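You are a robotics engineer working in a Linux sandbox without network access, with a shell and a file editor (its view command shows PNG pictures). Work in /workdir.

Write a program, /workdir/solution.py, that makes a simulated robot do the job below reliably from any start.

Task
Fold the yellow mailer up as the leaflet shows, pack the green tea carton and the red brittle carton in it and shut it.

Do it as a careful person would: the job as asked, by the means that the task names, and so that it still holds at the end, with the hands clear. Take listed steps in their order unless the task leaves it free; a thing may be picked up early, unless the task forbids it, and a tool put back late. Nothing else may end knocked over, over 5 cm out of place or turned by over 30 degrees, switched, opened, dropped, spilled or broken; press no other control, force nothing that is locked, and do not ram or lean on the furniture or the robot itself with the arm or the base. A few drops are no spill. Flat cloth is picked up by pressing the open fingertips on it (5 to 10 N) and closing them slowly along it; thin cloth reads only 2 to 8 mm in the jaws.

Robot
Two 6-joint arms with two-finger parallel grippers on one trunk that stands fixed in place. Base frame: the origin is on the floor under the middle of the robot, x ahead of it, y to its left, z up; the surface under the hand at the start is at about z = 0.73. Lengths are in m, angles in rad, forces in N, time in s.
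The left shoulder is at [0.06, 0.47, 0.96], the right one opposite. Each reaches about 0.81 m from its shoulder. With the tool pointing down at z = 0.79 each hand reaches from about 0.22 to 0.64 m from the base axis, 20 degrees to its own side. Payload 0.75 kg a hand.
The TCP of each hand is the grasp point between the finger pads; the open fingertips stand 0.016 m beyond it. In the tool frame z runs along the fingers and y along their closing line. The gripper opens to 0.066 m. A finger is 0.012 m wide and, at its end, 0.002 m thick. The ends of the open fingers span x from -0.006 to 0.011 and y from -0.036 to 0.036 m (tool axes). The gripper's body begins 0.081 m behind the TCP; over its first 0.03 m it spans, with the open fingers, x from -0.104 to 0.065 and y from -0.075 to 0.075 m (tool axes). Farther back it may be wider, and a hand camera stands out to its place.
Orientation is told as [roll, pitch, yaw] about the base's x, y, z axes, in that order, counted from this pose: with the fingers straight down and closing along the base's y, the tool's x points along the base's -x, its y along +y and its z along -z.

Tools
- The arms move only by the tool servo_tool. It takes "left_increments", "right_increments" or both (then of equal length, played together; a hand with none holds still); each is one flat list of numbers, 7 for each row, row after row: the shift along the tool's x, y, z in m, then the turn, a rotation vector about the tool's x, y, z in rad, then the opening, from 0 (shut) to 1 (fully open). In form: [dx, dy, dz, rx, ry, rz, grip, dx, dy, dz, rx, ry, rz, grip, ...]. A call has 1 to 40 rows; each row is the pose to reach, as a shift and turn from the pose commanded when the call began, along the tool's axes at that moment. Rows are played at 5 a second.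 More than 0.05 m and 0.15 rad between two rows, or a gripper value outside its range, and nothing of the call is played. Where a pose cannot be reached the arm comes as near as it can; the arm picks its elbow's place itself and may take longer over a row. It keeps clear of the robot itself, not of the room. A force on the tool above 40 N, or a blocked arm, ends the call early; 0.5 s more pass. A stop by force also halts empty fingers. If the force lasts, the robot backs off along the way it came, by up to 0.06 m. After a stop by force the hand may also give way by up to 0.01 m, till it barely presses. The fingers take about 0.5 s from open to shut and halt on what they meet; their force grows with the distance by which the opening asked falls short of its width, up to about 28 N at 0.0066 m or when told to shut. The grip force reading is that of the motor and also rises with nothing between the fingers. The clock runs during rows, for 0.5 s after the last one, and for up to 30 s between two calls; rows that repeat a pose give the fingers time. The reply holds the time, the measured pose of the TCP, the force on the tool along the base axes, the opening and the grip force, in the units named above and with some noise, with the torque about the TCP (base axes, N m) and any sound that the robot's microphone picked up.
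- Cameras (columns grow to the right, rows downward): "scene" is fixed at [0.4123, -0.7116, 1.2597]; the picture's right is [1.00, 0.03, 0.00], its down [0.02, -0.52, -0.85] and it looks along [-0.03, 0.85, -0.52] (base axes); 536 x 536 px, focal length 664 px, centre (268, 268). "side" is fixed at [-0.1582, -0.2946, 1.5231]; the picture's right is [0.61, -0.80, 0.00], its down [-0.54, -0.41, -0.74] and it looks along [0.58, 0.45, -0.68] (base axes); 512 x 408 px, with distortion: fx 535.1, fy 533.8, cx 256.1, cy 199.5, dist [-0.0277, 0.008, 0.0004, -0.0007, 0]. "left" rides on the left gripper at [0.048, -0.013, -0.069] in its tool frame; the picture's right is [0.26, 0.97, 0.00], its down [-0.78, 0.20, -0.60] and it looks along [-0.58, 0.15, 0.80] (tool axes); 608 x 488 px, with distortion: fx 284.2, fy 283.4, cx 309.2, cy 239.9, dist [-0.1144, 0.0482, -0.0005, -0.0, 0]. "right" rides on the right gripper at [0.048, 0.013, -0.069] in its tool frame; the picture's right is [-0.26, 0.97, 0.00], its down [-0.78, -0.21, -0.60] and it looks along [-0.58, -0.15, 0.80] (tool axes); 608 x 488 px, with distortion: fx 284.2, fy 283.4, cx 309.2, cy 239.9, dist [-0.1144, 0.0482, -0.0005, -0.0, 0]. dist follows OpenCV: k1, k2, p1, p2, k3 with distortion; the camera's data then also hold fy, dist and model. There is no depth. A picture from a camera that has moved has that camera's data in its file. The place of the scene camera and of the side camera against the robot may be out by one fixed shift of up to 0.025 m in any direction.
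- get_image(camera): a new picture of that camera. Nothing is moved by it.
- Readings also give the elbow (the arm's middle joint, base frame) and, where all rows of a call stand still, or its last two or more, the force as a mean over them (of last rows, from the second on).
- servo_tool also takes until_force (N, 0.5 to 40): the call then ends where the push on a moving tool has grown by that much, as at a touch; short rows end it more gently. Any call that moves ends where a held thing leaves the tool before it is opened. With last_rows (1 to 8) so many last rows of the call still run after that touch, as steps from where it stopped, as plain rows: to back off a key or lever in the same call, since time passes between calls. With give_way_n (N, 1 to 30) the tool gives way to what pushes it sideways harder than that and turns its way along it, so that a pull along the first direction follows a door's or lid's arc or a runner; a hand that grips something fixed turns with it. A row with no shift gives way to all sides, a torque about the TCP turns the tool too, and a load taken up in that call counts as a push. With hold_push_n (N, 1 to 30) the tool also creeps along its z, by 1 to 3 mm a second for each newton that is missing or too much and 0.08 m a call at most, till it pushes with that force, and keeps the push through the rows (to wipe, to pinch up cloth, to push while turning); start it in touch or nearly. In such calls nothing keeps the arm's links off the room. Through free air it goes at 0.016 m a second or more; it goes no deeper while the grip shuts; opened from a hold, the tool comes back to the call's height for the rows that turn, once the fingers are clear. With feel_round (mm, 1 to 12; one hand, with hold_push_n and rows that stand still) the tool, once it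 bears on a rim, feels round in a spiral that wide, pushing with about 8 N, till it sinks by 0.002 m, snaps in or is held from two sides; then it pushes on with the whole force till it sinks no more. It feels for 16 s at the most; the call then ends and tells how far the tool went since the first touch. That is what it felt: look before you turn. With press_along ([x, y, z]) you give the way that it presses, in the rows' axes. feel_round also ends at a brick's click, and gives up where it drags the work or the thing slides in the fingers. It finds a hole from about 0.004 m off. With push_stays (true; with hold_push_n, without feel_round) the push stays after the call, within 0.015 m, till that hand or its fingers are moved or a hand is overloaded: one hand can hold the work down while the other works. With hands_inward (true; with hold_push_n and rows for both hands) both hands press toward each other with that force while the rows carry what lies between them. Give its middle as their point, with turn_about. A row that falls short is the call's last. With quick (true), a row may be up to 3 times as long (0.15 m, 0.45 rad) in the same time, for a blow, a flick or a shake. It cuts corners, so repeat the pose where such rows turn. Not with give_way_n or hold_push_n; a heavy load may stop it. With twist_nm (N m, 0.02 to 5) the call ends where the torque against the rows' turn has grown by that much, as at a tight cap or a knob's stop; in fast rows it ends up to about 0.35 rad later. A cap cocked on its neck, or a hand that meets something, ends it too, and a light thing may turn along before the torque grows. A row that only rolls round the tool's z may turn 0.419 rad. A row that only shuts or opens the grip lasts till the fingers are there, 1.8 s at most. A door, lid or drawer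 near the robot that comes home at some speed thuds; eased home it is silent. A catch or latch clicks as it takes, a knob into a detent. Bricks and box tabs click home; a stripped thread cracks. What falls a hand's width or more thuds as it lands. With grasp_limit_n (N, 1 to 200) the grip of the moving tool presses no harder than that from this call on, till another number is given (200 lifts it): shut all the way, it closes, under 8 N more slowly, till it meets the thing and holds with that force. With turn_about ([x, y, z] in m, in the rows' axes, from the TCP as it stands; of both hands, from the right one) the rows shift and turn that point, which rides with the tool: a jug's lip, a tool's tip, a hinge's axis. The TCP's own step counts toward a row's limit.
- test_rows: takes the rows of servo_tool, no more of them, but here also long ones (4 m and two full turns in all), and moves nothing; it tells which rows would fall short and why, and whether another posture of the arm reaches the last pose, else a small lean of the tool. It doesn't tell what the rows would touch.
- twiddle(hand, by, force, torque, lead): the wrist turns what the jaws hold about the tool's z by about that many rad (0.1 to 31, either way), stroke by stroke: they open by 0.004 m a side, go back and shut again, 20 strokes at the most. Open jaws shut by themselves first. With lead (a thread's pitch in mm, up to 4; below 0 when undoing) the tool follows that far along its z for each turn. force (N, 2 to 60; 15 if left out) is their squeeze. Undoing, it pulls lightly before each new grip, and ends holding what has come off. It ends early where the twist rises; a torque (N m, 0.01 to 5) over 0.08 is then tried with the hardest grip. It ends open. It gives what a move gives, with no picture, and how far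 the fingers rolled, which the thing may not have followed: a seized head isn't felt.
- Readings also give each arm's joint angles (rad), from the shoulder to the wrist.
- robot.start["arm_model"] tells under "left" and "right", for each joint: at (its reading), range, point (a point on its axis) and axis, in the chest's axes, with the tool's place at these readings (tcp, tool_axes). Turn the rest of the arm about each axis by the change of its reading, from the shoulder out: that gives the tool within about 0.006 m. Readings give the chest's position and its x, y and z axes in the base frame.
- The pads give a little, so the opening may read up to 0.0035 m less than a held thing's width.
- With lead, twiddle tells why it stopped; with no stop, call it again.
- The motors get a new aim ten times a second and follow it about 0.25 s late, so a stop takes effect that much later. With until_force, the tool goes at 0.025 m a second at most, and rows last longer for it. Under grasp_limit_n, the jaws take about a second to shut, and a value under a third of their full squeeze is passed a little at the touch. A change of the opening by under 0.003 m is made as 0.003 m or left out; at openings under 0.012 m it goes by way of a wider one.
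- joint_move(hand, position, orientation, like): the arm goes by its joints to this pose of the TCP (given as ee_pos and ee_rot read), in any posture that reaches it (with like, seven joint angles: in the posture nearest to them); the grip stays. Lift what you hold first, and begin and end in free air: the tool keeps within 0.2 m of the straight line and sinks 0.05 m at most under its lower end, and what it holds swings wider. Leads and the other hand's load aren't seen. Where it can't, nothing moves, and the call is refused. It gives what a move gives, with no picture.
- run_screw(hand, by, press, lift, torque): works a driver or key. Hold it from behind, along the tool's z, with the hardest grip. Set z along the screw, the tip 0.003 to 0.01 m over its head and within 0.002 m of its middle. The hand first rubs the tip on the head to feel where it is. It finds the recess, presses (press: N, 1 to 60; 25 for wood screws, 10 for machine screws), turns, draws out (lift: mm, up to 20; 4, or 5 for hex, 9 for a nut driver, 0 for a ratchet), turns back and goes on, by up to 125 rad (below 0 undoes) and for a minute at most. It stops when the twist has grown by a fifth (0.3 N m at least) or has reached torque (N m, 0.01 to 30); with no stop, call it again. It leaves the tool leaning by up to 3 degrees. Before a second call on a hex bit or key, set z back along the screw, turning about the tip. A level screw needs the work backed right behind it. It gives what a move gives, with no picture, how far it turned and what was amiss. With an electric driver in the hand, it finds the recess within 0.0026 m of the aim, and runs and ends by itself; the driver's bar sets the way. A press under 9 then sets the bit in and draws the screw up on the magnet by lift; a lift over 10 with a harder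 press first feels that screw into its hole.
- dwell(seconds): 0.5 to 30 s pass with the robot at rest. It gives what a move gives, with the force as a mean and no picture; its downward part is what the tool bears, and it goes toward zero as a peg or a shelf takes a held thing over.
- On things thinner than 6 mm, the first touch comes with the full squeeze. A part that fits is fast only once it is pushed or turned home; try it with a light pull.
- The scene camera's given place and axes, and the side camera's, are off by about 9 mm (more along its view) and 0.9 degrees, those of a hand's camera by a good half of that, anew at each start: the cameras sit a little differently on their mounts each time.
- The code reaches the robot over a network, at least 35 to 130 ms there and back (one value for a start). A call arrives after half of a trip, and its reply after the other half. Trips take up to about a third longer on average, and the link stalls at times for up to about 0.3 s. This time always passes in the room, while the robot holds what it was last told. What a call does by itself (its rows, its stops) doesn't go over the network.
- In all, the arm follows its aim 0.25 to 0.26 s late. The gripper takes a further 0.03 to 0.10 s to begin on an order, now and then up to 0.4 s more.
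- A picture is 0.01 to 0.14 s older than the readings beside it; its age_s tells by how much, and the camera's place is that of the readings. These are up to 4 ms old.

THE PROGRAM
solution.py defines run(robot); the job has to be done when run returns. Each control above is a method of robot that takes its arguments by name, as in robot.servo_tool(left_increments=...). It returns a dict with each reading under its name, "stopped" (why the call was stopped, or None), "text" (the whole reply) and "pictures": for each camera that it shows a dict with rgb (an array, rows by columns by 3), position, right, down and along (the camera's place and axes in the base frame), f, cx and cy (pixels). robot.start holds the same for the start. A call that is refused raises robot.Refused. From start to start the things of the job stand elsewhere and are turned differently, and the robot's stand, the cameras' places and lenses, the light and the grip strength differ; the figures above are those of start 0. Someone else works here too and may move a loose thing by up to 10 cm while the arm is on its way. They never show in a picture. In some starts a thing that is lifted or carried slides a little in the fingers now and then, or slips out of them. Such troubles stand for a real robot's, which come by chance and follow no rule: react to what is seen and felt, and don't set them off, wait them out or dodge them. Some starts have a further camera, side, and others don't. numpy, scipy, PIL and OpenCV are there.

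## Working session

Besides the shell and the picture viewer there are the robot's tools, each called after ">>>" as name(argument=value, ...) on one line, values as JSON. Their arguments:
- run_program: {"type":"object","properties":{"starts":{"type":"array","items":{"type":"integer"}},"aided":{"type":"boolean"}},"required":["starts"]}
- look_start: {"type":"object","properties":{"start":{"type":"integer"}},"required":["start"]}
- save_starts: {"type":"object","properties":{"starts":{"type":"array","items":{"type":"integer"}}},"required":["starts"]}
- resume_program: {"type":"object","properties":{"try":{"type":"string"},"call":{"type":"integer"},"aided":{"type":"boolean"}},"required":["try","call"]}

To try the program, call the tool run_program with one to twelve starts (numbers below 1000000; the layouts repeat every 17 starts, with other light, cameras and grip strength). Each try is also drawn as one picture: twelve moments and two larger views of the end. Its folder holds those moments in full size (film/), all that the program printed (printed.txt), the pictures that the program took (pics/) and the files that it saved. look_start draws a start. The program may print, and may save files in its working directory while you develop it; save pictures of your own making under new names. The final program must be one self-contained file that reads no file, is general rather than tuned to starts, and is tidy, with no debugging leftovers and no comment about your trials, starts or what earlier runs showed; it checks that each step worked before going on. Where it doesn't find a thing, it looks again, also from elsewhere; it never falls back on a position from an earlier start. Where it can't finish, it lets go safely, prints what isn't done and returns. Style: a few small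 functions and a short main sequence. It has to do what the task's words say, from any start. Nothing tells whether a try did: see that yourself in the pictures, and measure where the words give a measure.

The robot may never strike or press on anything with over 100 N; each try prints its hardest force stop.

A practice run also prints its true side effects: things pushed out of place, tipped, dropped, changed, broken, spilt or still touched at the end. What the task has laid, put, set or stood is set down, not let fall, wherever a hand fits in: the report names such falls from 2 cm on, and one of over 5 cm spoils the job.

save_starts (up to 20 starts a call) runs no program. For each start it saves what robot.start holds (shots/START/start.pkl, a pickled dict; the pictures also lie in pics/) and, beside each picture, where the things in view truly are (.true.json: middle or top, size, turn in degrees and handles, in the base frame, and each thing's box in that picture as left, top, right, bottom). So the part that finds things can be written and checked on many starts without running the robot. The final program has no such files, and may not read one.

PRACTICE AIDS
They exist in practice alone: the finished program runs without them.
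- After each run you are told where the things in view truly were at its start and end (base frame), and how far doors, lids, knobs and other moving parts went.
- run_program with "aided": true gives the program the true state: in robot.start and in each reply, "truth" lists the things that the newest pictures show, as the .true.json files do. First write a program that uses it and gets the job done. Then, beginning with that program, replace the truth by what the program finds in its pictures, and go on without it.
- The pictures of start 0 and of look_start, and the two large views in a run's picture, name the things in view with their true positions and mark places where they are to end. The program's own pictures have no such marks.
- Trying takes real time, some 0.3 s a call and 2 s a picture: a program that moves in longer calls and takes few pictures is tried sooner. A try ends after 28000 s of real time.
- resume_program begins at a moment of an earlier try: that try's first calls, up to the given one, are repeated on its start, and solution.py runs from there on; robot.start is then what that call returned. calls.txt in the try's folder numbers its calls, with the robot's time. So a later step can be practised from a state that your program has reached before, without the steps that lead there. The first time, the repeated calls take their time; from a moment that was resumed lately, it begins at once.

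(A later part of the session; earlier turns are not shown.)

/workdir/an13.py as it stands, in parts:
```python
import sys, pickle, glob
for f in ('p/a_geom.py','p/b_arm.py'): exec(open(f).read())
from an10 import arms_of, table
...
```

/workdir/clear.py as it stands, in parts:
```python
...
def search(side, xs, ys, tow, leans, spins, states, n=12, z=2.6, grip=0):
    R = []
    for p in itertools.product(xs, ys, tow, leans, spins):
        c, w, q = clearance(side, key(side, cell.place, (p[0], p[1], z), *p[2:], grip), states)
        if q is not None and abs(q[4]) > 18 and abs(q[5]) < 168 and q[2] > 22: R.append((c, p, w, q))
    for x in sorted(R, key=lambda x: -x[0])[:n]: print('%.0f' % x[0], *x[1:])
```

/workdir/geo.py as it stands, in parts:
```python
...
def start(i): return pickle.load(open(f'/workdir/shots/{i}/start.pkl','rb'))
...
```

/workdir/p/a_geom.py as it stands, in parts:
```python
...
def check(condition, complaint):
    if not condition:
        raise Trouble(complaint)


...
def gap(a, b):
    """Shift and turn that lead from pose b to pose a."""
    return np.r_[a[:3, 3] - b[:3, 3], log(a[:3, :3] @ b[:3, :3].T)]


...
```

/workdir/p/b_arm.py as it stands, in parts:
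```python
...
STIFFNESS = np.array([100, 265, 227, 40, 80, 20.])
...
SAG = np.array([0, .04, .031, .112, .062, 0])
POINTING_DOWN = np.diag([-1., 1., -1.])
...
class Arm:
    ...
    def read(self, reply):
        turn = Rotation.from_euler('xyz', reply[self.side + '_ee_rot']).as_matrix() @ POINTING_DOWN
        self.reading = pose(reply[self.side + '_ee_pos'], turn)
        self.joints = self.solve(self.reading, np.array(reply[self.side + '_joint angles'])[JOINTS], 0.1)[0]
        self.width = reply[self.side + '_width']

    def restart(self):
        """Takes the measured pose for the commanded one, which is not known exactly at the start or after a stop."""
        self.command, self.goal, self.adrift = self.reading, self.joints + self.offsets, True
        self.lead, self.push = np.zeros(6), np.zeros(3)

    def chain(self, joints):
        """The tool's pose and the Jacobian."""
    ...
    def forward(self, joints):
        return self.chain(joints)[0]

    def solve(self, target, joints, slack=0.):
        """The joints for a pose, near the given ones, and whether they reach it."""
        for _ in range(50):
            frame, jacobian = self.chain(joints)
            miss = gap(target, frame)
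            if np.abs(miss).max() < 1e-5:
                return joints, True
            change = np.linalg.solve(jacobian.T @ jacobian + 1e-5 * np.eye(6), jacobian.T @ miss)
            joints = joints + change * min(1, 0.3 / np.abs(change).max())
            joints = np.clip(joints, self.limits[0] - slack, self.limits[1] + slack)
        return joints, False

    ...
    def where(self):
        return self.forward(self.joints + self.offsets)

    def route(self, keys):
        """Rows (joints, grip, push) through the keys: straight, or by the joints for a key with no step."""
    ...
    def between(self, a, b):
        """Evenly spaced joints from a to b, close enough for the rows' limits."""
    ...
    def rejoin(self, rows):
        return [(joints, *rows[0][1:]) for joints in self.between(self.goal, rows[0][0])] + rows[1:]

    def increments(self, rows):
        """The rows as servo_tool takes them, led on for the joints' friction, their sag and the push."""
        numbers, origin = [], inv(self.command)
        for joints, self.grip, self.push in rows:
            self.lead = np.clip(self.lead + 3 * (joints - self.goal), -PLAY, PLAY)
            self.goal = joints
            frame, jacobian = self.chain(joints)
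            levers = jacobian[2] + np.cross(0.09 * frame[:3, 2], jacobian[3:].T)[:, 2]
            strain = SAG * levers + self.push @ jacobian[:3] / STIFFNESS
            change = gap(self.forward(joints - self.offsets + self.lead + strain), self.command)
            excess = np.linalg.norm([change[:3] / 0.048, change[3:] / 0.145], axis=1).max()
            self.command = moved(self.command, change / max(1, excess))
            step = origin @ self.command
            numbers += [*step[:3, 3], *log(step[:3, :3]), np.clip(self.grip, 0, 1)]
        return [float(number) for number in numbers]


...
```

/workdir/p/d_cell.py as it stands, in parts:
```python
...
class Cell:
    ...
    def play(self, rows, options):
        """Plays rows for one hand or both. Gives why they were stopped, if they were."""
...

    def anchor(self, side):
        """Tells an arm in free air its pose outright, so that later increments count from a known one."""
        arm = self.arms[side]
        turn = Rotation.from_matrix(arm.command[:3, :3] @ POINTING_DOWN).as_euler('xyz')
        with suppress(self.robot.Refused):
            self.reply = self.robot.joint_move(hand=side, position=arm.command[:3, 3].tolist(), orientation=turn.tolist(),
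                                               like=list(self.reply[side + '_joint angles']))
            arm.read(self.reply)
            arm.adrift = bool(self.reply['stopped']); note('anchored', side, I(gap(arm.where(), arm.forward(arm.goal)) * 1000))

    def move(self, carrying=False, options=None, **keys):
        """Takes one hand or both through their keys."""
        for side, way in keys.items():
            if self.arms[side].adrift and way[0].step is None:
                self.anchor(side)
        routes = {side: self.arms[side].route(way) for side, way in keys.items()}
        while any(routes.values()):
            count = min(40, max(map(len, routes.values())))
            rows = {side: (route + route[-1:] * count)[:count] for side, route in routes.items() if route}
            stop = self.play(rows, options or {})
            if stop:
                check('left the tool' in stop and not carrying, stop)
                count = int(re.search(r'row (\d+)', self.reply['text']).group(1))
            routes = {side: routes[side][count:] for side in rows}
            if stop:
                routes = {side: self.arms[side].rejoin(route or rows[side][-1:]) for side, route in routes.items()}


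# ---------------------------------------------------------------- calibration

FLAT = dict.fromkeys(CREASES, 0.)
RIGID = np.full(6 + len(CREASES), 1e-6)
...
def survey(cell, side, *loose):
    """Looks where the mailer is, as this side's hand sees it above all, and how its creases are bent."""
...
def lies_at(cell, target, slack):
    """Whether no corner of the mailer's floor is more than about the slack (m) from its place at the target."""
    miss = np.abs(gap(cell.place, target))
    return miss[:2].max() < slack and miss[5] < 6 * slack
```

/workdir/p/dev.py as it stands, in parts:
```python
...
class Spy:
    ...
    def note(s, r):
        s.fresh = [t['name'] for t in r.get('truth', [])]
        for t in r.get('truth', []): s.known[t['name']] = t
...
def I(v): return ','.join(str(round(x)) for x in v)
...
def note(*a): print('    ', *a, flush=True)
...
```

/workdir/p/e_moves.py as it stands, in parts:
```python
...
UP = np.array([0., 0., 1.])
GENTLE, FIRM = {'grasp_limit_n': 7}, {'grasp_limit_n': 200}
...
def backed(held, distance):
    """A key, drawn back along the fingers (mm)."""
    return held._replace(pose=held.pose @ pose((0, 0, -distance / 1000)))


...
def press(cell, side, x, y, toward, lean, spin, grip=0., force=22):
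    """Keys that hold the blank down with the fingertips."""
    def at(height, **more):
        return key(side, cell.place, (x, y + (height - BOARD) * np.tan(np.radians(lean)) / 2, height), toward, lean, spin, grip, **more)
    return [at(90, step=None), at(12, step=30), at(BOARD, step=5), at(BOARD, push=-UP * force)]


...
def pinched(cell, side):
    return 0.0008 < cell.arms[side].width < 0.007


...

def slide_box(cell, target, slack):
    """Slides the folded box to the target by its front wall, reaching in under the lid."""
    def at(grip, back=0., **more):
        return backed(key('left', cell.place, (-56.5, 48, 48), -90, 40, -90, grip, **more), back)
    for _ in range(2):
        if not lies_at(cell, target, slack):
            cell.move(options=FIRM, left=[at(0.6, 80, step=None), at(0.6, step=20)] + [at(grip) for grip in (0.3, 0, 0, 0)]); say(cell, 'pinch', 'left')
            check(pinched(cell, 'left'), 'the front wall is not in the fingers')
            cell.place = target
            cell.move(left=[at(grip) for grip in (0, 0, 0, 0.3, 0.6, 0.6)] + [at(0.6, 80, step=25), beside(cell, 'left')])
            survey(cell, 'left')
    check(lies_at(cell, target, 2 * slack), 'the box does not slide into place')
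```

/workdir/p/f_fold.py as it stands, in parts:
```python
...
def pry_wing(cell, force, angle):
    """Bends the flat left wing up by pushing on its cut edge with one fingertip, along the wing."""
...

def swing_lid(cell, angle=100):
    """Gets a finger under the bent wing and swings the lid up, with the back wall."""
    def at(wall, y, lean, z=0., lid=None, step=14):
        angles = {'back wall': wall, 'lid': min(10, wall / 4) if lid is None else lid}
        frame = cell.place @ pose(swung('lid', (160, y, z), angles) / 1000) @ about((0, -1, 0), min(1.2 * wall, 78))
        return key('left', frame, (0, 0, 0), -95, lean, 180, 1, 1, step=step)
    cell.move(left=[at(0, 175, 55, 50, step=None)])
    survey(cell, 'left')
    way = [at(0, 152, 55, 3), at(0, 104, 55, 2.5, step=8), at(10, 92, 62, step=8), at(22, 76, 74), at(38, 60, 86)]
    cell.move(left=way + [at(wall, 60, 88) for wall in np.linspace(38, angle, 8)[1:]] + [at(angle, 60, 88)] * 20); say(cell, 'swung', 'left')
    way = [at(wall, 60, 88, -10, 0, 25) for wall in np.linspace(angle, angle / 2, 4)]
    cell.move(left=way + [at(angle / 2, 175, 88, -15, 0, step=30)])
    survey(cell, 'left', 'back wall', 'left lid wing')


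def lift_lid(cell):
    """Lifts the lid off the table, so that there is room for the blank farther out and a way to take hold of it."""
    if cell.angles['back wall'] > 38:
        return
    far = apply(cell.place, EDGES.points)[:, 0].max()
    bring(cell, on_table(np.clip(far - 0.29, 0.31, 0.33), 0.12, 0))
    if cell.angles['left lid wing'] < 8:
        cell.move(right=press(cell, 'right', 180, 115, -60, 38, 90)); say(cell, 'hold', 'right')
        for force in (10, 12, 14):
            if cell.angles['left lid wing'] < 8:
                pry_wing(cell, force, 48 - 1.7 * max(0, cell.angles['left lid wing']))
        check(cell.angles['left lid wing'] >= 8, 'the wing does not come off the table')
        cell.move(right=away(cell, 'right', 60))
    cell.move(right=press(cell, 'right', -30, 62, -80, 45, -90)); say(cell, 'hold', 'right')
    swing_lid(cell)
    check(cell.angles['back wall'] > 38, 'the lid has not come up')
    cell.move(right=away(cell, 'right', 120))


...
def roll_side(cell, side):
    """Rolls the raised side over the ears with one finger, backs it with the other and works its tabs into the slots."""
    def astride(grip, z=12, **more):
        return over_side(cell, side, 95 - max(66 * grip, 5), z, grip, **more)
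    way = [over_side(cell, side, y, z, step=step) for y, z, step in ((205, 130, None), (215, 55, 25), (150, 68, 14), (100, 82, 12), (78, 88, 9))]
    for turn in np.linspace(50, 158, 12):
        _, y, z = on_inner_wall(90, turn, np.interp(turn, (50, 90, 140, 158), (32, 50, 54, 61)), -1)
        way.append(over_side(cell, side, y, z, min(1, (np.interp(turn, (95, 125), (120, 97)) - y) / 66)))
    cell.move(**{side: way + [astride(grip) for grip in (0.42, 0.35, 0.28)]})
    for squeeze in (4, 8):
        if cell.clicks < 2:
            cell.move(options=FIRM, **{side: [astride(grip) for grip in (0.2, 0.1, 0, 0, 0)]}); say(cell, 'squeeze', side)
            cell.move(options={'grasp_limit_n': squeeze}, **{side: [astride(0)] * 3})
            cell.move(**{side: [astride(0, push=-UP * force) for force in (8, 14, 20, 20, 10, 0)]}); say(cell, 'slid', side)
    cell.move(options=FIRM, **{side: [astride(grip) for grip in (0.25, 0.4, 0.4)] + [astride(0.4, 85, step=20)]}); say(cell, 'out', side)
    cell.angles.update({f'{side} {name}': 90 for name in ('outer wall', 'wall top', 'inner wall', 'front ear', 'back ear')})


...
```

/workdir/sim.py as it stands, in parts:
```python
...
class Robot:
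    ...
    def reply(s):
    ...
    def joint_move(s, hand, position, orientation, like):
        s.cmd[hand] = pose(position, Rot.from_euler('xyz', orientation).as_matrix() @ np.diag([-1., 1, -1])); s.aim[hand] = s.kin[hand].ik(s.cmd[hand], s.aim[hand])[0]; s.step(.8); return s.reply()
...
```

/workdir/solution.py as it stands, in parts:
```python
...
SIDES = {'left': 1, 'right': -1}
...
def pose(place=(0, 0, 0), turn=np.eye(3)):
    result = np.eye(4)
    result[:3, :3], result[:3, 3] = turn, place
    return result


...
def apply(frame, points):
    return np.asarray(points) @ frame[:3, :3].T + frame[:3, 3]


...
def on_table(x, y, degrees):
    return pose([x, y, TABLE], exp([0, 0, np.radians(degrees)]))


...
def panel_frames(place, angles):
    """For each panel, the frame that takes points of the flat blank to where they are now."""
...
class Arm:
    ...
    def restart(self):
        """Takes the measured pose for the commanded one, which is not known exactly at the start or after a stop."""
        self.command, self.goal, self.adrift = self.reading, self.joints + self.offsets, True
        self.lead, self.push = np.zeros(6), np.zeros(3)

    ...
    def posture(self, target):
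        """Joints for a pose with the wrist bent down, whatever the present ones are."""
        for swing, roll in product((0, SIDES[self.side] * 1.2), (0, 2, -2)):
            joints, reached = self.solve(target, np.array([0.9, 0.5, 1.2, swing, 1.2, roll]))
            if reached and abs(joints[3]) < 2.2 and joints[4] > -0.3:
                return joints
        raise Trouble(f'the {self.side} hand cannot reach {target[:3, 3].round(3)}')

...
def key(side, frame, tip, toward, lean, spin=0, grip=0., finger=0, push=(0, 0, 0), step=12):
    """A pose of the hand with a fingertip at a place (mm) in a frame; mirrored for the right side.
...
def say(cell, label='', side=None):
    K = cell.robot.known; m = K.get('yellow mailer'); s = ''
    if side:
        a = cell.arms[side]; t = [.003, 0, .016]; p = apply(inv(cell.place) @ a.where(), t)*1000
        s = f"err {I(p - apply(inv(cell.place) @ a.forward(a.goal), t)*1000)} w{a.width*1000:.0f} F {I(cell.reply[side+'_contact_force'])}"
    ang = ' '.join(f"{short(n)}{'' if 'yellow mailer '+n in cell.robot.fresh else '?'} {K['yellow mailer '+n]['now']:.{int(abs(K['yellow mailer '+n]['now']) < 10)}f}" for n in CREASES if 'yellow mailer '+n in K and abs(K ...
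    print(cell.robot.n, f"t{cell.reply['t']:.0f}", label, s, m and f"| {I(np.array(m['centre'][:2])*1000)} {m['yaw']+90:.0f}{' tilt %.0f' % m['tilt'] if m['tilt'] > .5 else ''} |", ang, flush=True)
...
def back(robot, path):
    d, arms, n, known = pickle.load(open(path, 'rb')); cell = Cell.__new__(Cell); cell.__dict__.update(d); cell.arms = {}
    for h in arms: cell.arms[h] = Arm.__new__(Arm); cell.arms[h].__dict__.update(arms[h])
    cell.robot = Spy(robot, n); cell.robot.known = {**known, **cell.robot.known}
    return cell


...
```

```bash
cd /workdir && mkdir -p bak/p053 && cp p/*.py bak/p053/ && grep -n "Carton\b\|^RED\|^GREEN" p/c_see.py && python3 - <<'E'
import re
def sub(f, a, b, n=1):
    s=open(f).read(); assert s.count(a)==n, (f, a, s.count(a)); open(f,'w').write(s.replace(a,b))
# --- arm
sub('p/b_arm.py', '''        """Takes the measured pose for the commanded one, which is not known exactly at the start or after a stop."""
        self.command, self.goal, self.adrift = self.reading, self.joints + self.offsets, True
        self.lead, self.push = np.zeros(6), np.zeros(3)
''', '''        """At the start and after a stop the measured pose is the commanded one, and the robot itself allows for the sag."""
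        self.command, self.goal, self.allowance = self.reading, self.joints + self.offsets, self.strain(self.joints, np.zeros(3))
        self.lead, self.push = np.zeros(6), np.zeros(3)
''')
sub('p/b_arm.py', '''    def increments(self, rows):
        """The rows as servo_tool takes them, led on for the joints' friction, their sag and the push."""
''', '''    def strain(self, joints, push):
        """How far the joints give way under the arm's weight and a push."""
        frame, jacobian = self.chain(joints)
        levers = jacobian[2] + np.cross(0.09 * frame[:3, 2], jacobian[3:].T)[:, 2]
        return SAG * levers + push @ jacobian[:3] / STIFFNESS

    def aim(self):
        """The pose to command for the goal, led on for the joints' friction and strain."""
        return self.forward(self.goal - self.offsets + self.lead + self.strain(self.goal, self.push) - self.allowance)

    def increments(self, rows):
        """The rows as servo_tool takes them."""
''')
sub('p/b_arm.py', '''            frame, jacobian = self.chain(joints)
            levers = jacobian[2] + np.cross(0.09 * frame[:3, 2], jacobian[3:].T)[:, 2]
            strain = SAG * levers + self.push @ jacobian[:3] / STIFFNESS
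            change = gap(self.forward(joints - self.offsets + self.lead + strain), self.command)
''', '''            change = gap(self.aim(), self.command)
''')
sub('p/b_arm.py', '''        return [(joints, *rows[0][1:]) for joints in self.between(self.goal, rows[0][0])] + rows[1:]
''', '''        """The rows, with a way to the first one from where the arm has stopped."""
        return [(joints, *rows[0][1:]) for joints in self.between(self.goal, rows[0][0])] + rows[1:]
''')
s=open('p/d_cell.py').read()
a=s.index('    def anchor'); b=s.index('\n\n# ---------------------------------------------------------------- calibration')
s=s[:a]+'''    def anchor(self, side):
        """Tells an arm in free air its pose outright, so that later increments count from a known one."""
        arm = copy(self.arms[side])
        arm.allowance = np.zeros(6)
        arm.command = arm.aim()
        turn = Rotation.from_matrix(arm.command[:3, :3] @ POINTING_DOWN).as_euler('xyz')
        with suppress(self.robot.Refused):
            self.reply = self.robot.joint_move(hand=side, position=arm.command[:3, 3].tolist(), orientation=turn.tolist(),
                                               like=list(self.reply[side + '_joint angles']))
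            vars(self.arms[side]).update(vars(arm))
            self.take_note(self.reply['stopped']); note('anchored', side, I(gap(self.arms[side].where(), arm.forward(arm.goal)) * 1000))

    def move(self, carrying=False, options=None, **keys):
        """Takes one hand or both through their keys. Card that slides out of the jaws is no reason to stop."""
        for side, way in keys.items():
            if self.arms[side].allowance.any() and way[0].step is None:
                self.anchor(side)
        routes = {side: arm.route(keys.get(side, ())) for side, arm in self.arms.items()}
        ends = {side: routes[side][-1:] or [(arm.goal, arm.grip, arm.push)] for side, arm in self.arms.items()}
        while any(routes.values()):
            count = min(40, max(map(len, routes.values())))
            stop = self.play({side: (route + route[-1:] * count)[:count] for side, route in routes.items() if route}, options or {})
            if stop:
                check('left the tool' in stop and not carrying, stop)
                count = int(re.search(r'row (\\d+)', self.reply['text']).group(1))
            routes = {side: route[count:] for side, route in routes.items()}
            if stop:
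                routes = {side: self.arms[side].rejoin(route or ends[side]) for side, route in routes.items()}
'''+s[b:]
open('p/d_cell.py','w').write(s)
E
sed -n 18,62p p/d_cell.py; grep -n "namedtuple\|Carton" p/c_see.py
```

```text
223:Carton = namedtuple('Carton', 'name side size')
224:RED = Carton('red brittle carton', 'right', np.array([0.110, 0.042, 0.017]))
225:GREEN = Carton('green tea carton', 'left', np.array([0.105, 0.044, 0.019]))
        return View(picture, frame, doubt)

    def frames(self, **changes):
        return panel_frames(self.place, {**self.angles, **changes})

    def play(self, rows, options):
        """Plays rows for one hand or both. Gives why they were stopped, if they were."""
        earlier = {side: copy(arm) for side, arm in self.arms.items()}
        numbers = {side + '_increments': self.arms[side].increments(rows[side]) for side in rows}
        try:
            self.reply = self.robot.servo_tool(**numbers, **options)
        except self.robot.Refused as refusal:
            self.arms = earlier
            raise Trouble(refusal) from refusal
        self.clicks += self.reply['text'].count('click')
        stop = self.reply['stopped'] or ('out of reach' in self.reply['text'] and 'a pose is out of reach')
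        for arm in self.arms.values():
            arm.read(self.reply)
            if stop:
                arm.restart()
        return stop

    def anchor(self, side):
        """Tells an arm in free air its pose outright, so that later increments count from a known one."""
        arm = copy(self.arms[side])
        arm.allowance = np.zeros(6)
        arm.command = arm.aim()
        turn = Rotation.from_matrix(arm.command[:3, :3] @ POINTING_DOWN).as_euler('xyz')
        with suppress(self.robot.Refused):
            self.reply = self.robot.joint_move(hand=side, position=arm.command[:3, 3].tolist(), orientation=turn.tolist(),
                                               like=list(self.reply[side + '_joint angles']))
            vars(self.arms[side]).update(vars(arm))
            self.take_note(self.reply['stopped']); note('anchored', side, I(gap(self.arms[side].where(), arm.forward(arm.goal)) * 1000))

    def move(self, carrying=False, options=None, **keys):
        """Takes one hand or both through their keys. Card that slides out of the jaws is no reason to stop."""
        for side, way in keys.items():
            if self.arms[side].allowance.any() and way[0].step is None:
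                self.anchor(side)
        routes = {side: arm.route(keys.get(side, ())) for side, arm in self.arms.items()}
        ends = {side: routes[side][-1:] or [(arm.goal, arm.grip, arm.push)] for side, arm in self.arms.items()}
        while any(routes.values()):
            count = min(40, max(map(len, routes.values())))
            stop = self.play({side: (route + route[-1:] * count)[:count] for side, route in routes.items() if route}, options or {})
            if stop:
6:Edges = namedtuple('Edges', 'panel points outward joins')
7:Fit = namedtuple('Fit', 'score share place angles cameras information')
223:Carton = namedtuple('Carton', 'name side size')
224:RED = Carton('red brittle carton', 'right', np.array([0.110, 0.042, 0.017]))
225:GREEN = Carton('green tea carton', 'left', np.array([0.105, 0.044, 0.019]))
```

```bash
cd /workdir && cat > ed.py <<'E'
def sub(f, a, b, n=1):
    f='/workdir/p/'+f; s=open(f).read(); assert s.count(a)==n, (f, a, s.count(a)); open(f,'w').write(s.replace(a,b))
def fn(f, name, new):
    "replaces a top-level function"
    import re
    f='/workdir/p/'+f; s=open(f).read(); m=re.search(r'^def %s\(.*?(?=\n\n\n|\n*\Z)' % name, s, re.S|re.M); assert m, name
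    open(f,'w').write(s[:m.start()]+new.strip('\n')+s[m.end():])
E
python3 - <<'E'
from ed import *
s=open('p/d_cell.py').read()
a=s.index('    def anchor'); b=s.index('    def move')
s=s[:a]+'''    def anchor(self, side):
        """Tells an arm in free air its pose outright, so that later increments count from a known one."""
        arm = self.arms[side]
        earlier, arm.allowance = (arm.allowance, arm.command), np.zeros(6)
        arm.command = arm.aim()
        turn = Rotation.from_matrix(arm.command[:3, :3] @ POINTING_DOWN).as_euler('xyz')
        try:
            self.reply = self.robot.joint_move(hand=side, position=arm.command[:3, 3].tolist(), orientation=turn.tolist(),
                                               like=list(self.reply[side + '_joint angles']))
        except self.robot.Refused:
            arm.allowance, arm.command = earlier
            return
        arm.read(self.reply); note('anchored', side, I(gap(arm.where(), arm.forward(arm.goal)) * 1000))
        if self.reply['stopped']:
            arm.restart()

'''+s[b:]
open('p/d_cell.py','w').write(s)

fn('e_moves.py','slide_box','''
def slide_box(cell, target, slack):
    """Slides the folded box to the target between the fingertips of both hands."""
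    def at(side, back=0., force=0., **more):
        return backed(key(side, cell.place, (-28, 95, 42), -90, 45, -90, push=(0, -force, 0), **more), back)
    for _ in range(3):
        if not lies_at(cell, target, slack):
            cell.move(**{side: [at(side, 95, step=None)] for side in SIDES})
            cell.move(**{side: [at(side, 15, step=25), at(side, step=5), at(side, force=5)] for side in SIDES}); say(cell, 'hug', 'left'); say(cell, 'hug', 'right')
            cell.place = target
            cell.move(**{side: [at(side, force=5)] * 3 + [at(side), at(side, 15, step=8), at(side, 95, step=25)] for side in SIDES})
            survey(cell, 'left')
    check(lies_at(cell, target, 2 * slack), 'the box does not slide into place')
''')

fn('f_fold.py','swing_lid','''
def swing_lid(cell, angle=100):
    """Gets a finger under the bent wing, pinches the wing and swings the lid up by it, with the back wall."""
    def low(y, z, step):
        return key('left', cell.place, (185, y, z), -95, 56, 180, 1, 1, step=step)

    def at(wall, grip=0., y=121, step=14):
        angles = {'back wall': wall, 'lid': min(6, wall / 4), 'left lid wing': np.interp(wall, (0, 20), (36, 15))}
        frame = cell.place @ panel_frames(np.eye(4), angles)['left lid wing']
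        return key('left', frame, (185, y, 0), -95, 90, 180, grip, 1, step=step)
    cell.move(left=[low(175, 50, None)])
    survey(cell, 'left')
    way = [low(152, 3, 14), low(120, 2.5, 7), at(0, 1, step=7)] + [at(0, grip) for grip in (0.7, 0.4, 0.2, 0, 0, 0)]
    cell.move(options=FIRM, left=way); say(cell, 'pinch', 'left')
    check(pinched(cell, 'left'), 'the wing is not in the fingers')
    cell.move(left=[at(wall) for wall in np.linspace(0, angle, 16)[1:]] + [at(angle)] * 20); say(cell, 'swung', 'left')
    way = [at(wall, step=25) for wall in np.linspace(angle, angle / 2, 6)] + [at(angle / 2, grip) for grip in (0.3, 0.6, 0.6)]
    cell.move(left=way + [at(angle / 2, 0.6, 185, 25)])
    cell.angles.update({'back wall': angle / 2, 'left lid wing': 15})
    survey(cell, 'left', 'back wall', 'left lid wing')
''')
sub('f_fold.py', '''    if cell.angles['left lid wing'] < 8:
        cell.move(right=press(cell, 'right', 180, 115, -60, 38, 90)); say(cell, 'hold', 'right')
        for force in (10, 12, 14):
            if cell.angles['left lid wing'] < 8:
                pry_wing(cell, force, 48 - 1.7 * max(0, cell.angles['left lid wing']))
        check(cell.angles['left lid wing'] >= 8, 'the wing does not come off the table')
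''','''    if cell.angles['left lid wing'] < 12:
        cell.move(right=press(cell, 'right', 180, 115, -60, 38, 90)); say(cell, 'hold', 'right')
        for force in (10, 12, 14):
            if cell.angles['left lid wing'] < 12:
                pry_wing(cell, force, 50)
        check(cell.angles['left lid wing'] >= 9, 'the wing does not come off the table')
''')
sub('f_fold.py', '''    for squeeze in (4, 8):
        if cell.clicks < 2:
            cell.move(options=FIRM, **{side: [astride(grip) for grip in (0.2, 0.1, 0, 0, 0)]}); say(cell, 'squeeze', side)
            cell.move(options={'grasp_limit_n': squeeze}, **{side: [astride(0)] * 3})
            cell.move(**{side: [astride(0, push=-UP * force) for force in (8, 14, 20, 20, 10, 0)]}); say(cell, 'slid', side)
''','''    for squeeze in (4, 7, 4):
        if cell.clicks < 2:
            cell.move(options=FIRM, **{side: [astride(grip) for grip in (0.2, 0.1, 0, 0, 0)]}); say(cell, 'squeeze', side)
            cell.move(options={'grasp_limit_n': squeeze}, **{side: [astride(0)] * 3})
            way = ((10, 6), (9, 12), (8, 18), (8, 18), (8, 18), (8, 9), (8, 0))
            cell.move(**{side: [astride(0, z, push=-UP * force) for z, force in way]}); say(cell, 'slid', side)
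''')
E
cat > /tmp/a.py <<'E'
exec(open('/workdir/solution.py').read())
class R: start={'t':0}; Refused=Exception
cell=back(R,'runs/053_start46/s3.state'); a=cell.arms['right']
for y,lean in ((130,42),(130,50),(170,42),(170,50),(170,55)):
    out=[]
    for P in ((.421,.152,33),(.44,.17,35),(.44,.2,0),(.402,.142,15),(.368,.155,32),(.33,.088,9),(.307,.099,17),(.32,.12,0),(.388,.12,0)):
        k=key('right', pose(apply(on_table(*P),np.array([0,-y,2.6])/1000)), (0,0,0), -90, lean, 180)
        try: q=a.posture(k.pose); out.append(f'{np.degrees(a.limits[1]-q)[1]:.0f}/{np.degrees(q[4]):.0f}')
        except Trouble as e: out.append('X')
    print(y,lean,out)
E
python3 /tmp/a.py
```

```text
130 42 ['2/45', 'X', '7/38', '14/35', '11/36', '27/29', '26/28', '27/25', '22/30']
130 50 ['2/42', 'X', '7/36', '13/37', '10/36', '25/36', '24/35', '25/33', '20/35']
170 42 ['3/47', 'X', '12/36', '17/36', '12/38', '29/31', '28/30', '30/28', '25/32']
170 50 ['3/45', 'X', '11/37', '15/39', '11/39', '27/39', '26/38', '27/36', '23/38']
170 55 ['2/46', 'X', '10/39', '14/42', '10/41', '25/45', '24/43', '25/43', '21/42']
```

```bash
cd /workdir && ls && ls p && wc -l p/*.py && cat mkp && cat p/a_geom.py p/b_arm.py
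```

```text
__pycache__
an1.py
an10.py
an11.py
an12.py
an13.py
an14.py
an15.py
an16.py
an17.py
an2.py
an3.py
an4.py
an5.py
an6.py
an7.py
an8.py
an9.py
bak
clear.py
ed.py
fits.pkl
flat.py
geo.py
last
lg
lib.py
mk
mkp
mont.py
old
ov
p
pics
rep.py
replay.py
runs
shots
sim.py
solution.py
src
start0
sv.py
t1.py
t2.py
t3.py
t4.py
t5.py
t6.py
t7.py
t8.py
tour.pkl
v
a_geom.py
b_arm.py
c_see.py
d_cell.py
dev.py
e_moves.py
f_fold.py
g_pack.py
h_shut.py
m_main.py
x1.py
x10.py
x11.py
x12.py
x13.py
x14.py
x15.py
x16.py
x17.py
x18.py
x19.py
x2.py
x20.py
x21.py
x22.py
x23.py
x24.py
x3.py
x4.py
x5.py
x6.py
x7.py
x8.py
x9.py
   132 p/a_geom.py
   151 p/b_arm.py
   278 p/c_see.py
   172 p/d_cell.py
   111 p/dev.py
   113 p/e_moves.py
   265 p/f_fold.py
   147 p/g_pack.py
   165 p/h_shut.py
    66 p/m_main.py
    24 p/x1.py
    22 p/x10.py
    21 p/x11.py
    35 p/x12.py
    52 p/x13.py
     7 p/x14.py
    28 p/x15.py
    17 p/x16.py
    29 p/x17.py
    26 p/x18.py
     2 p/x19.py
    17 p/x2.py
    13 p/x20.py
    12 p/x21.py
     7 p/x22.py
    19 p/x23.py
    20 p/x24.py
    22 p/x3.py
    31 p/x4.py
    20 p/x5.py
    36 p/x6.py
    32 p/x7.py
     7 p/x8.py
     9 p/x9.py
  2108 total
#!/bin/bash
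cd /workdir; cat p/[a-w]_*.py p/dev.py "$@" > solution.py; python3 -m py_compile solution.py; date
"""Folds the yellow mailer, packs the two cartons in it and shuts it.

The mailer's frame has its origin under the middle of the floor panel, x toward the lid and y to
the left. Places on the mailer are given in mm and degrees for its left half and mirrored for the right.
"""
import re
from collections import namedtuple
from contextlib import suppress
from copy import copy
from functools import partial
from itertools import product

import cv2
import numpy as np
from scipy.optimize import least_squares
from scipy.spatial.transform import Rotation

TABLE = 0.73
BOARD = 2.6
OPENING = 0.066
SIDES = {'left': 1, 'right': -1}
OTHER = {'left': 'right', 'right': 'left'}


class Trouble(Exception):
    """A step did not work out."""


def check(condition, complaint):
    if not condition:
        raise Trouble(complaint)


# ---------------------------------------------------------------- geometry

def exp(vector):
    return cv2.Rodrigues(np.asarray(vector, float))[0]


def log(matrix):
    return Rotation.from_matrix(matrix).as_rotvec()


def pose(place=(0, 0, 0), turn=np.eye(3)):
    result = np.eye(4)
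    result[:3, :3], result[:3, 3] = turn, place
    return result


def inv(frame):
    return pose(-frame[:3, :3].T @ frame[:3, 3], frame[:3, :3].T)


def apply(frame, points):
    return np.asarray(points) @ frame[:3, :3].T + frame[:3, 3]


def gap(a, b):
    """Shift and turn that lead from pose b to pose a."""
    return np.r_[a[:3, 3] - b[:3, 3], log(a[:3, :3] @ b[:3, :3].T)]


def moved(frame, change):
    return pose(frame[:3, 3] + change[:3], exp(change[3:]) @ frame[:3, :3])


def unit(vectors):
    return vectors / (np.linalg.norm(vectors, axis=-1, keepdims=True) + 1e-12)


def about(axis, degrees, point=(0, 0, 0)):
    """The turn about an axis through a point (mm)."""
    turn, point = exp(np.radians(degrees) * np.asarray(axis)), np.asarray(point) / 1000
    return pose(point - turn @ point, turn)


def on_table(x, y, degrees):
    return pose([x, y, TABLE], exp([0, 0, np.radians(degrees)]))


def heading(frame):
    return np.degrees(np.arctan2(frame[1, 0], frame[0, 0]))


# ---------------------------------------------------------------- the mailer

Panel = namedtuple('Panel', 'parent hinge axis outline')


def both_halves(half):
    return half + [(x, -y) for x, y in reversed(half)]


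def make_panels():
    panels = {
        'floor': Panel(None, None, None, both_halves([(-56.5, 93.2), (56.5, 93.2)])),
        'front wall': Panel('floor', (-56.5, 0), (0, 1, 0), both_halves(
            [(-110.5, 0.1), (-112, 5.3), (-115.8, 9.1), (-121, 10.5), (-121, 90), (-56.5, 90)])),
        'back wall': Panel('floor', (56.5, 0), (0, -1, 0), both_halves([(56.5, 90), (121.5, 90)])),
        'lid': Panel('back wall', (121.5, 0), (0, -1, 0), both_halves([(121.5, 82), (231.4, 82)])),
        'tuck flap': Panel('lid', (231.4, 0), (0, -1, 0), both_halves(
            [(231.4, 77.5), (269, 77.5), (279.5, 74.7), (287.2, 67), (290, 56.5)]))}
    ear = [(60, 90), (60, 138), (63, 142), (104, 142), (117, 117), (119, 90)]
    inner = [(-53.8, 165), (-51, 228.4), (-40, 228.4), (-38.5, 231), (-21, 231), (-19.5, 228.4)]
    inner += [(-x, y) for x, y in reversed(inner)]
    for side, sign in SIDES.items():
        for name, parent, outline in (
                ('front ear', 'front wall', [(-x, y) for x, y in reversed(ear)]),
                ('back ear', 'back wall', ear),
                ('outer wall', 'floor', [(-57.5, 93.2), (-57.5, 158.3), (57.5, 158.3), (57.5, 93.2)]),
                ('wall top', side + ' outer wall', [(-53.8, 158.3), (-53.8, 165), (53.8, 165), (53.8, 158.3)]),
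                ('inner wall', side + ' wall top', inner),
                ('lid wing', 'lid', [(124.6, 82), (127.5, 95), (134.6, 108), (147.8, 122), (170, 138),
                                     (205, 138), (224, 82)])):
            outline = [(x, sign * y) for x, y in outline][::sign]
            panels[f'{side} {name}'] = Panel(parent, (0, outline[0][1]), (sign, 0, 0), outline)
    return panels


PANELS = make_panels()
CREASES = list(PANELS)[1:]


def panel_frames(place, angles):
    """For each panel, the frame that takes points of the flat blank to where they are now."""
    frames = {'floor': place}
    for name in CREASES:
        parent, hinge, axis, _ = PANELS[name]
        frames[name] = frames[parent] @ about(axis, angles.get(name, 0), (*hinge, BOARD / 2))
    return frames


# ---------------------------------------------------------------- the arms

JOINTS = [0, 1, 3, 4, 5, 6]
STIFFNESS = np.array([100, 265, 227, 40, 80, 20.])
PLAY = np.array([.004, .012, .009, .0055, .003, .007])
SAG = np.array([0, .04, .031, .112, .062, 0])
POINTING_DOWN = np.diag([-1., 1., -1.])

Key = namedtuple('Key', 'pose grip push step')


def camera_pose(picture):
    axes = np.array([picture['right'], picture['down'], picture['along']]).T
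    return pose(picture['position'], Rotation.from_matrix(axes).as_matrix())


class Arm:
    """One arm's kinematics, its calibration and what it was last told."""

    def __init__(self, start, side):
        model, chest = start['arm_model'][side], np.array(start['chest position'])
        self.side = side
        self.home = np.array(model['at'])[JOINTS]
        self.limits = np.array(model['range'])[JOINTS].T + [[0.02], [-0.02]]
        self.points = np.array(model['point'])[JOINTS] + chest
        self.axes = unit(np.array(model['axis'])[JOINTS])
        self.tool = pose(model['tcp'] + chest, Rotation.from_matrix(np.array(model['tool_axes']).T).as_matrix())
        self.offsets = np.zeros(6)
        self.grip = min(1., start[side + '_width'] / OPENING)
        self.read(start)
        self.restart()
        self.mount = self.stated_mount = inv(self.reading) @ camera_pose(start['pictures'][side])

    def read(self, reply):
        turn = Rotation.from_euler('xyz', reply[self.side + '_ee_rot']).as_matrix() @ POINTING_DOWN
        self.reading = pose(reply[self.side + '_ee_pos'], turn)
        self.joints = self.solve(self.reading, np.array(reply[self.side + '_joint angles'])[JOINTS], 0.1)[0]
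        self.width = reply[self.side + '_width']

    def restart(self):
        """At the start and after a stop the measured pose is the commanded one, and the robot itself allows for the sag."""
        self.command, self.goal, self.allowance = self.reading, self.joints + self.offsets, self.strain(self.joints, np.zeros(3))
        self.lead, self.push = np.zeros(6), np.zeros(3)

    def chain(self, joints):
        """The tool's pose and the Jacobian."""
        frame, points, axes = np.eye(4), [], []
        for point, axis, angle in zip(self.points, self.axes, joints - self.home):
            points.append(apply(frame, point))
            axes.append(frame[:3, :3] @ axis)
            turn = exp(axis * angle)
            frame = frame @ pose(point - turn @ point, turn)
        frame = frame @ self.tool
        return frame, np.r_[np.cross(axes, frame[:3, 3] - points).T, np.transpose(axes)]

    def forward(self, joints):
        return self.chain(joints)[0]

    def solve(self, target, joints, slack=0.):
        """The joints for a pose, near the given ones, and whether they reach it."""
        for _ in range(50):
            frame, jacobian = self.chain(joints)
            miss = gap(target, frame)
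            if np.abs(miss).max() < 1e-5:
                return joints, True
            change = np.linalg.solve(jacobian.T @ jacobian + 1e-5 * np.eye(6), jacobian.T @ miss)
            joints = joints + change * min(1, 0.3 / np.abs(change).max())
            joints = np.clip(joints, self.limits[0] - slack, self.limits[1] + slack)
        return joints, False

    def posture(self, target):
        """Joints for a pose with the wrist bent down, whatever the present ones are."""
        for swing, roll in product((0, SIDES[self.side] * 1.2), (0, 2, -2)):
            joints, reached = self.solve(target, np.array([0.9, 0.5, 1.2, swing, 1.2, roll]))
            if reached and abs(joints[3]) < 2.2 and joints[4] > -0.3:
                return joints
        raise Trouble(f'the {self.side} hand cannot reach {target[:3, 3].round(3)}')

    def where(self):
        return self.forward(self.joints + self.offsets)

    def route(self, keys):
        """Rows (joints, grip, push) through the keys: straight, or by the joints for a key with no step."""
        rows, joints, grip, push = [], self.goal, self.grip, self.push
        for key in keys:
            begin = self.forward(joints)
            if key.step is None:
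                way = [joints, self.posture(key.pose)]
            else:
                way, change = [joints], gap(key.pose, begin)
                sizes = np.linalg.norm([change[:3] / key.step, change[3:] / 0.12, (key.push - push) / 8], axis=1)
                count = max(1, int(np.ceil(sizes.max())))
                for part in np.outer(np.arange(1, count + 1) / count, change):
                    reached, found = self.solve(moved(begin, part), way[-1])
                    check(found, f'the {self.side} hand cannot reach {key.pose[:3, 3].round(3)}')
                    way.append(reached)
            way = [row for a, b in zip(way, way[1:]) for row in self.between(a, b)]
            for part, row in zip(np.arange(1, len(way) + 1) / len(way), way):
                rows.append((row, grip + part * (key.grip - grip), push + part * (key.push - push)))
            joints, grip, push = rows[-1]
        return rows

    def between(self, a, b):
        """Evenly spaced joints from a to b, close enough for the rows' limits."""
        for count in range(max(1, int(np.abs(b - a).max() / 0.2)), 200):
            way = np.linspace(a, b, count + 1)
            poses = [self.forward(joints) for joints in way]
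            steps = np.array([gap(p, q) for p, q in zip(poses, poses[1:])])
            if np.linalg.norm(steps[:, :3], axis=1).max() < 0.038 and np.linalg.norm(steps[:, 3:], axis=1).max() < 0.125:
                break
        return list(way[1:])

    def rejoin(self, rows):
        """The rows, with a way to the first one from where the arm has stopped."""
        return [(joints, *rows[0][1:]) for joints in self.between(self.goal, rows[0][0])] + rows[1:]

    def strain(self, joints, push):
        """How far the joints give way under the arm's weight and a push."""
        frame, jacobian = self.chain(joints)
        levers = jacobian[2] + np.cross(0.09 * frame[:3, 2], jacobian[3:].T)[:, 2]
        return SAG * levers + push @ jacobian[:3] / STIFFNESS

    def aim(self):
        """The pose to command for the goal, led on for the joints' friction and strain."""
        return self.forward(self.goal - self.offsets + self.lead + self.strain(self.goal, self.push) - self.allowance)

    def increments(self, rows):
        """The rows as servo_tool takes them."""
        numbers, origin = [], inv(self.command)
        for joints, self.grip, self.push in rows:
            self.lead = np.clip(self.lead + 3 * (joints - self.goal), -PLAY, PLAY)
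            self.goal = joints
            change = gap(self.aim(), self.command)
            excess = np.linalg.norm([change[:3] / 0.048, change[3:] / 0.145], axis=1).max()
            self.command = moved(self.command, change / max(1, excess))
            step = origin @ self.command
            numbers += [*step[:3, 3], *log(step[:3, :3]), np.clip(self.grip, 0, 1)]
        return [float(number) for number in numbers]


def key(side, frame, tip, toward, lean, spin=0, grip=0., finger=0, push=(0, 0, 0), step=12):
    """A pose of the hand with a fingertip at a place (mm) in a frame; mirrored for the right side.

    The fingers point down, leaning toward an azimuth. With spin 0 or 180 the jaws lie in the plane of
    the lean, and finger is 1 for the lower tip, -1 for the upper one and 0 for the middle between them.
    """
    mirror = np.diag([1, SIDES[side], 1])
    turn = (about((0, 0, 1), toward - 90) @ about((1, 0, 0), lean))[:3, :3] @ POINTING_DOWN @ exp([0, 0, np.radians(spin)])
    point = np.array([0.003, -finger * np.cos(np.radians(spin)) * (grip * OPENING / 2 + 0.0005), 0.016])
    local = pose(mirror @ (np.array(tip) / 1000 - turn @ point), mirror @ turn @ mirror)
    return Key(frame @ local, grip, frame[:3, :3] @ mirror @ push, step and step / 1000)
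```

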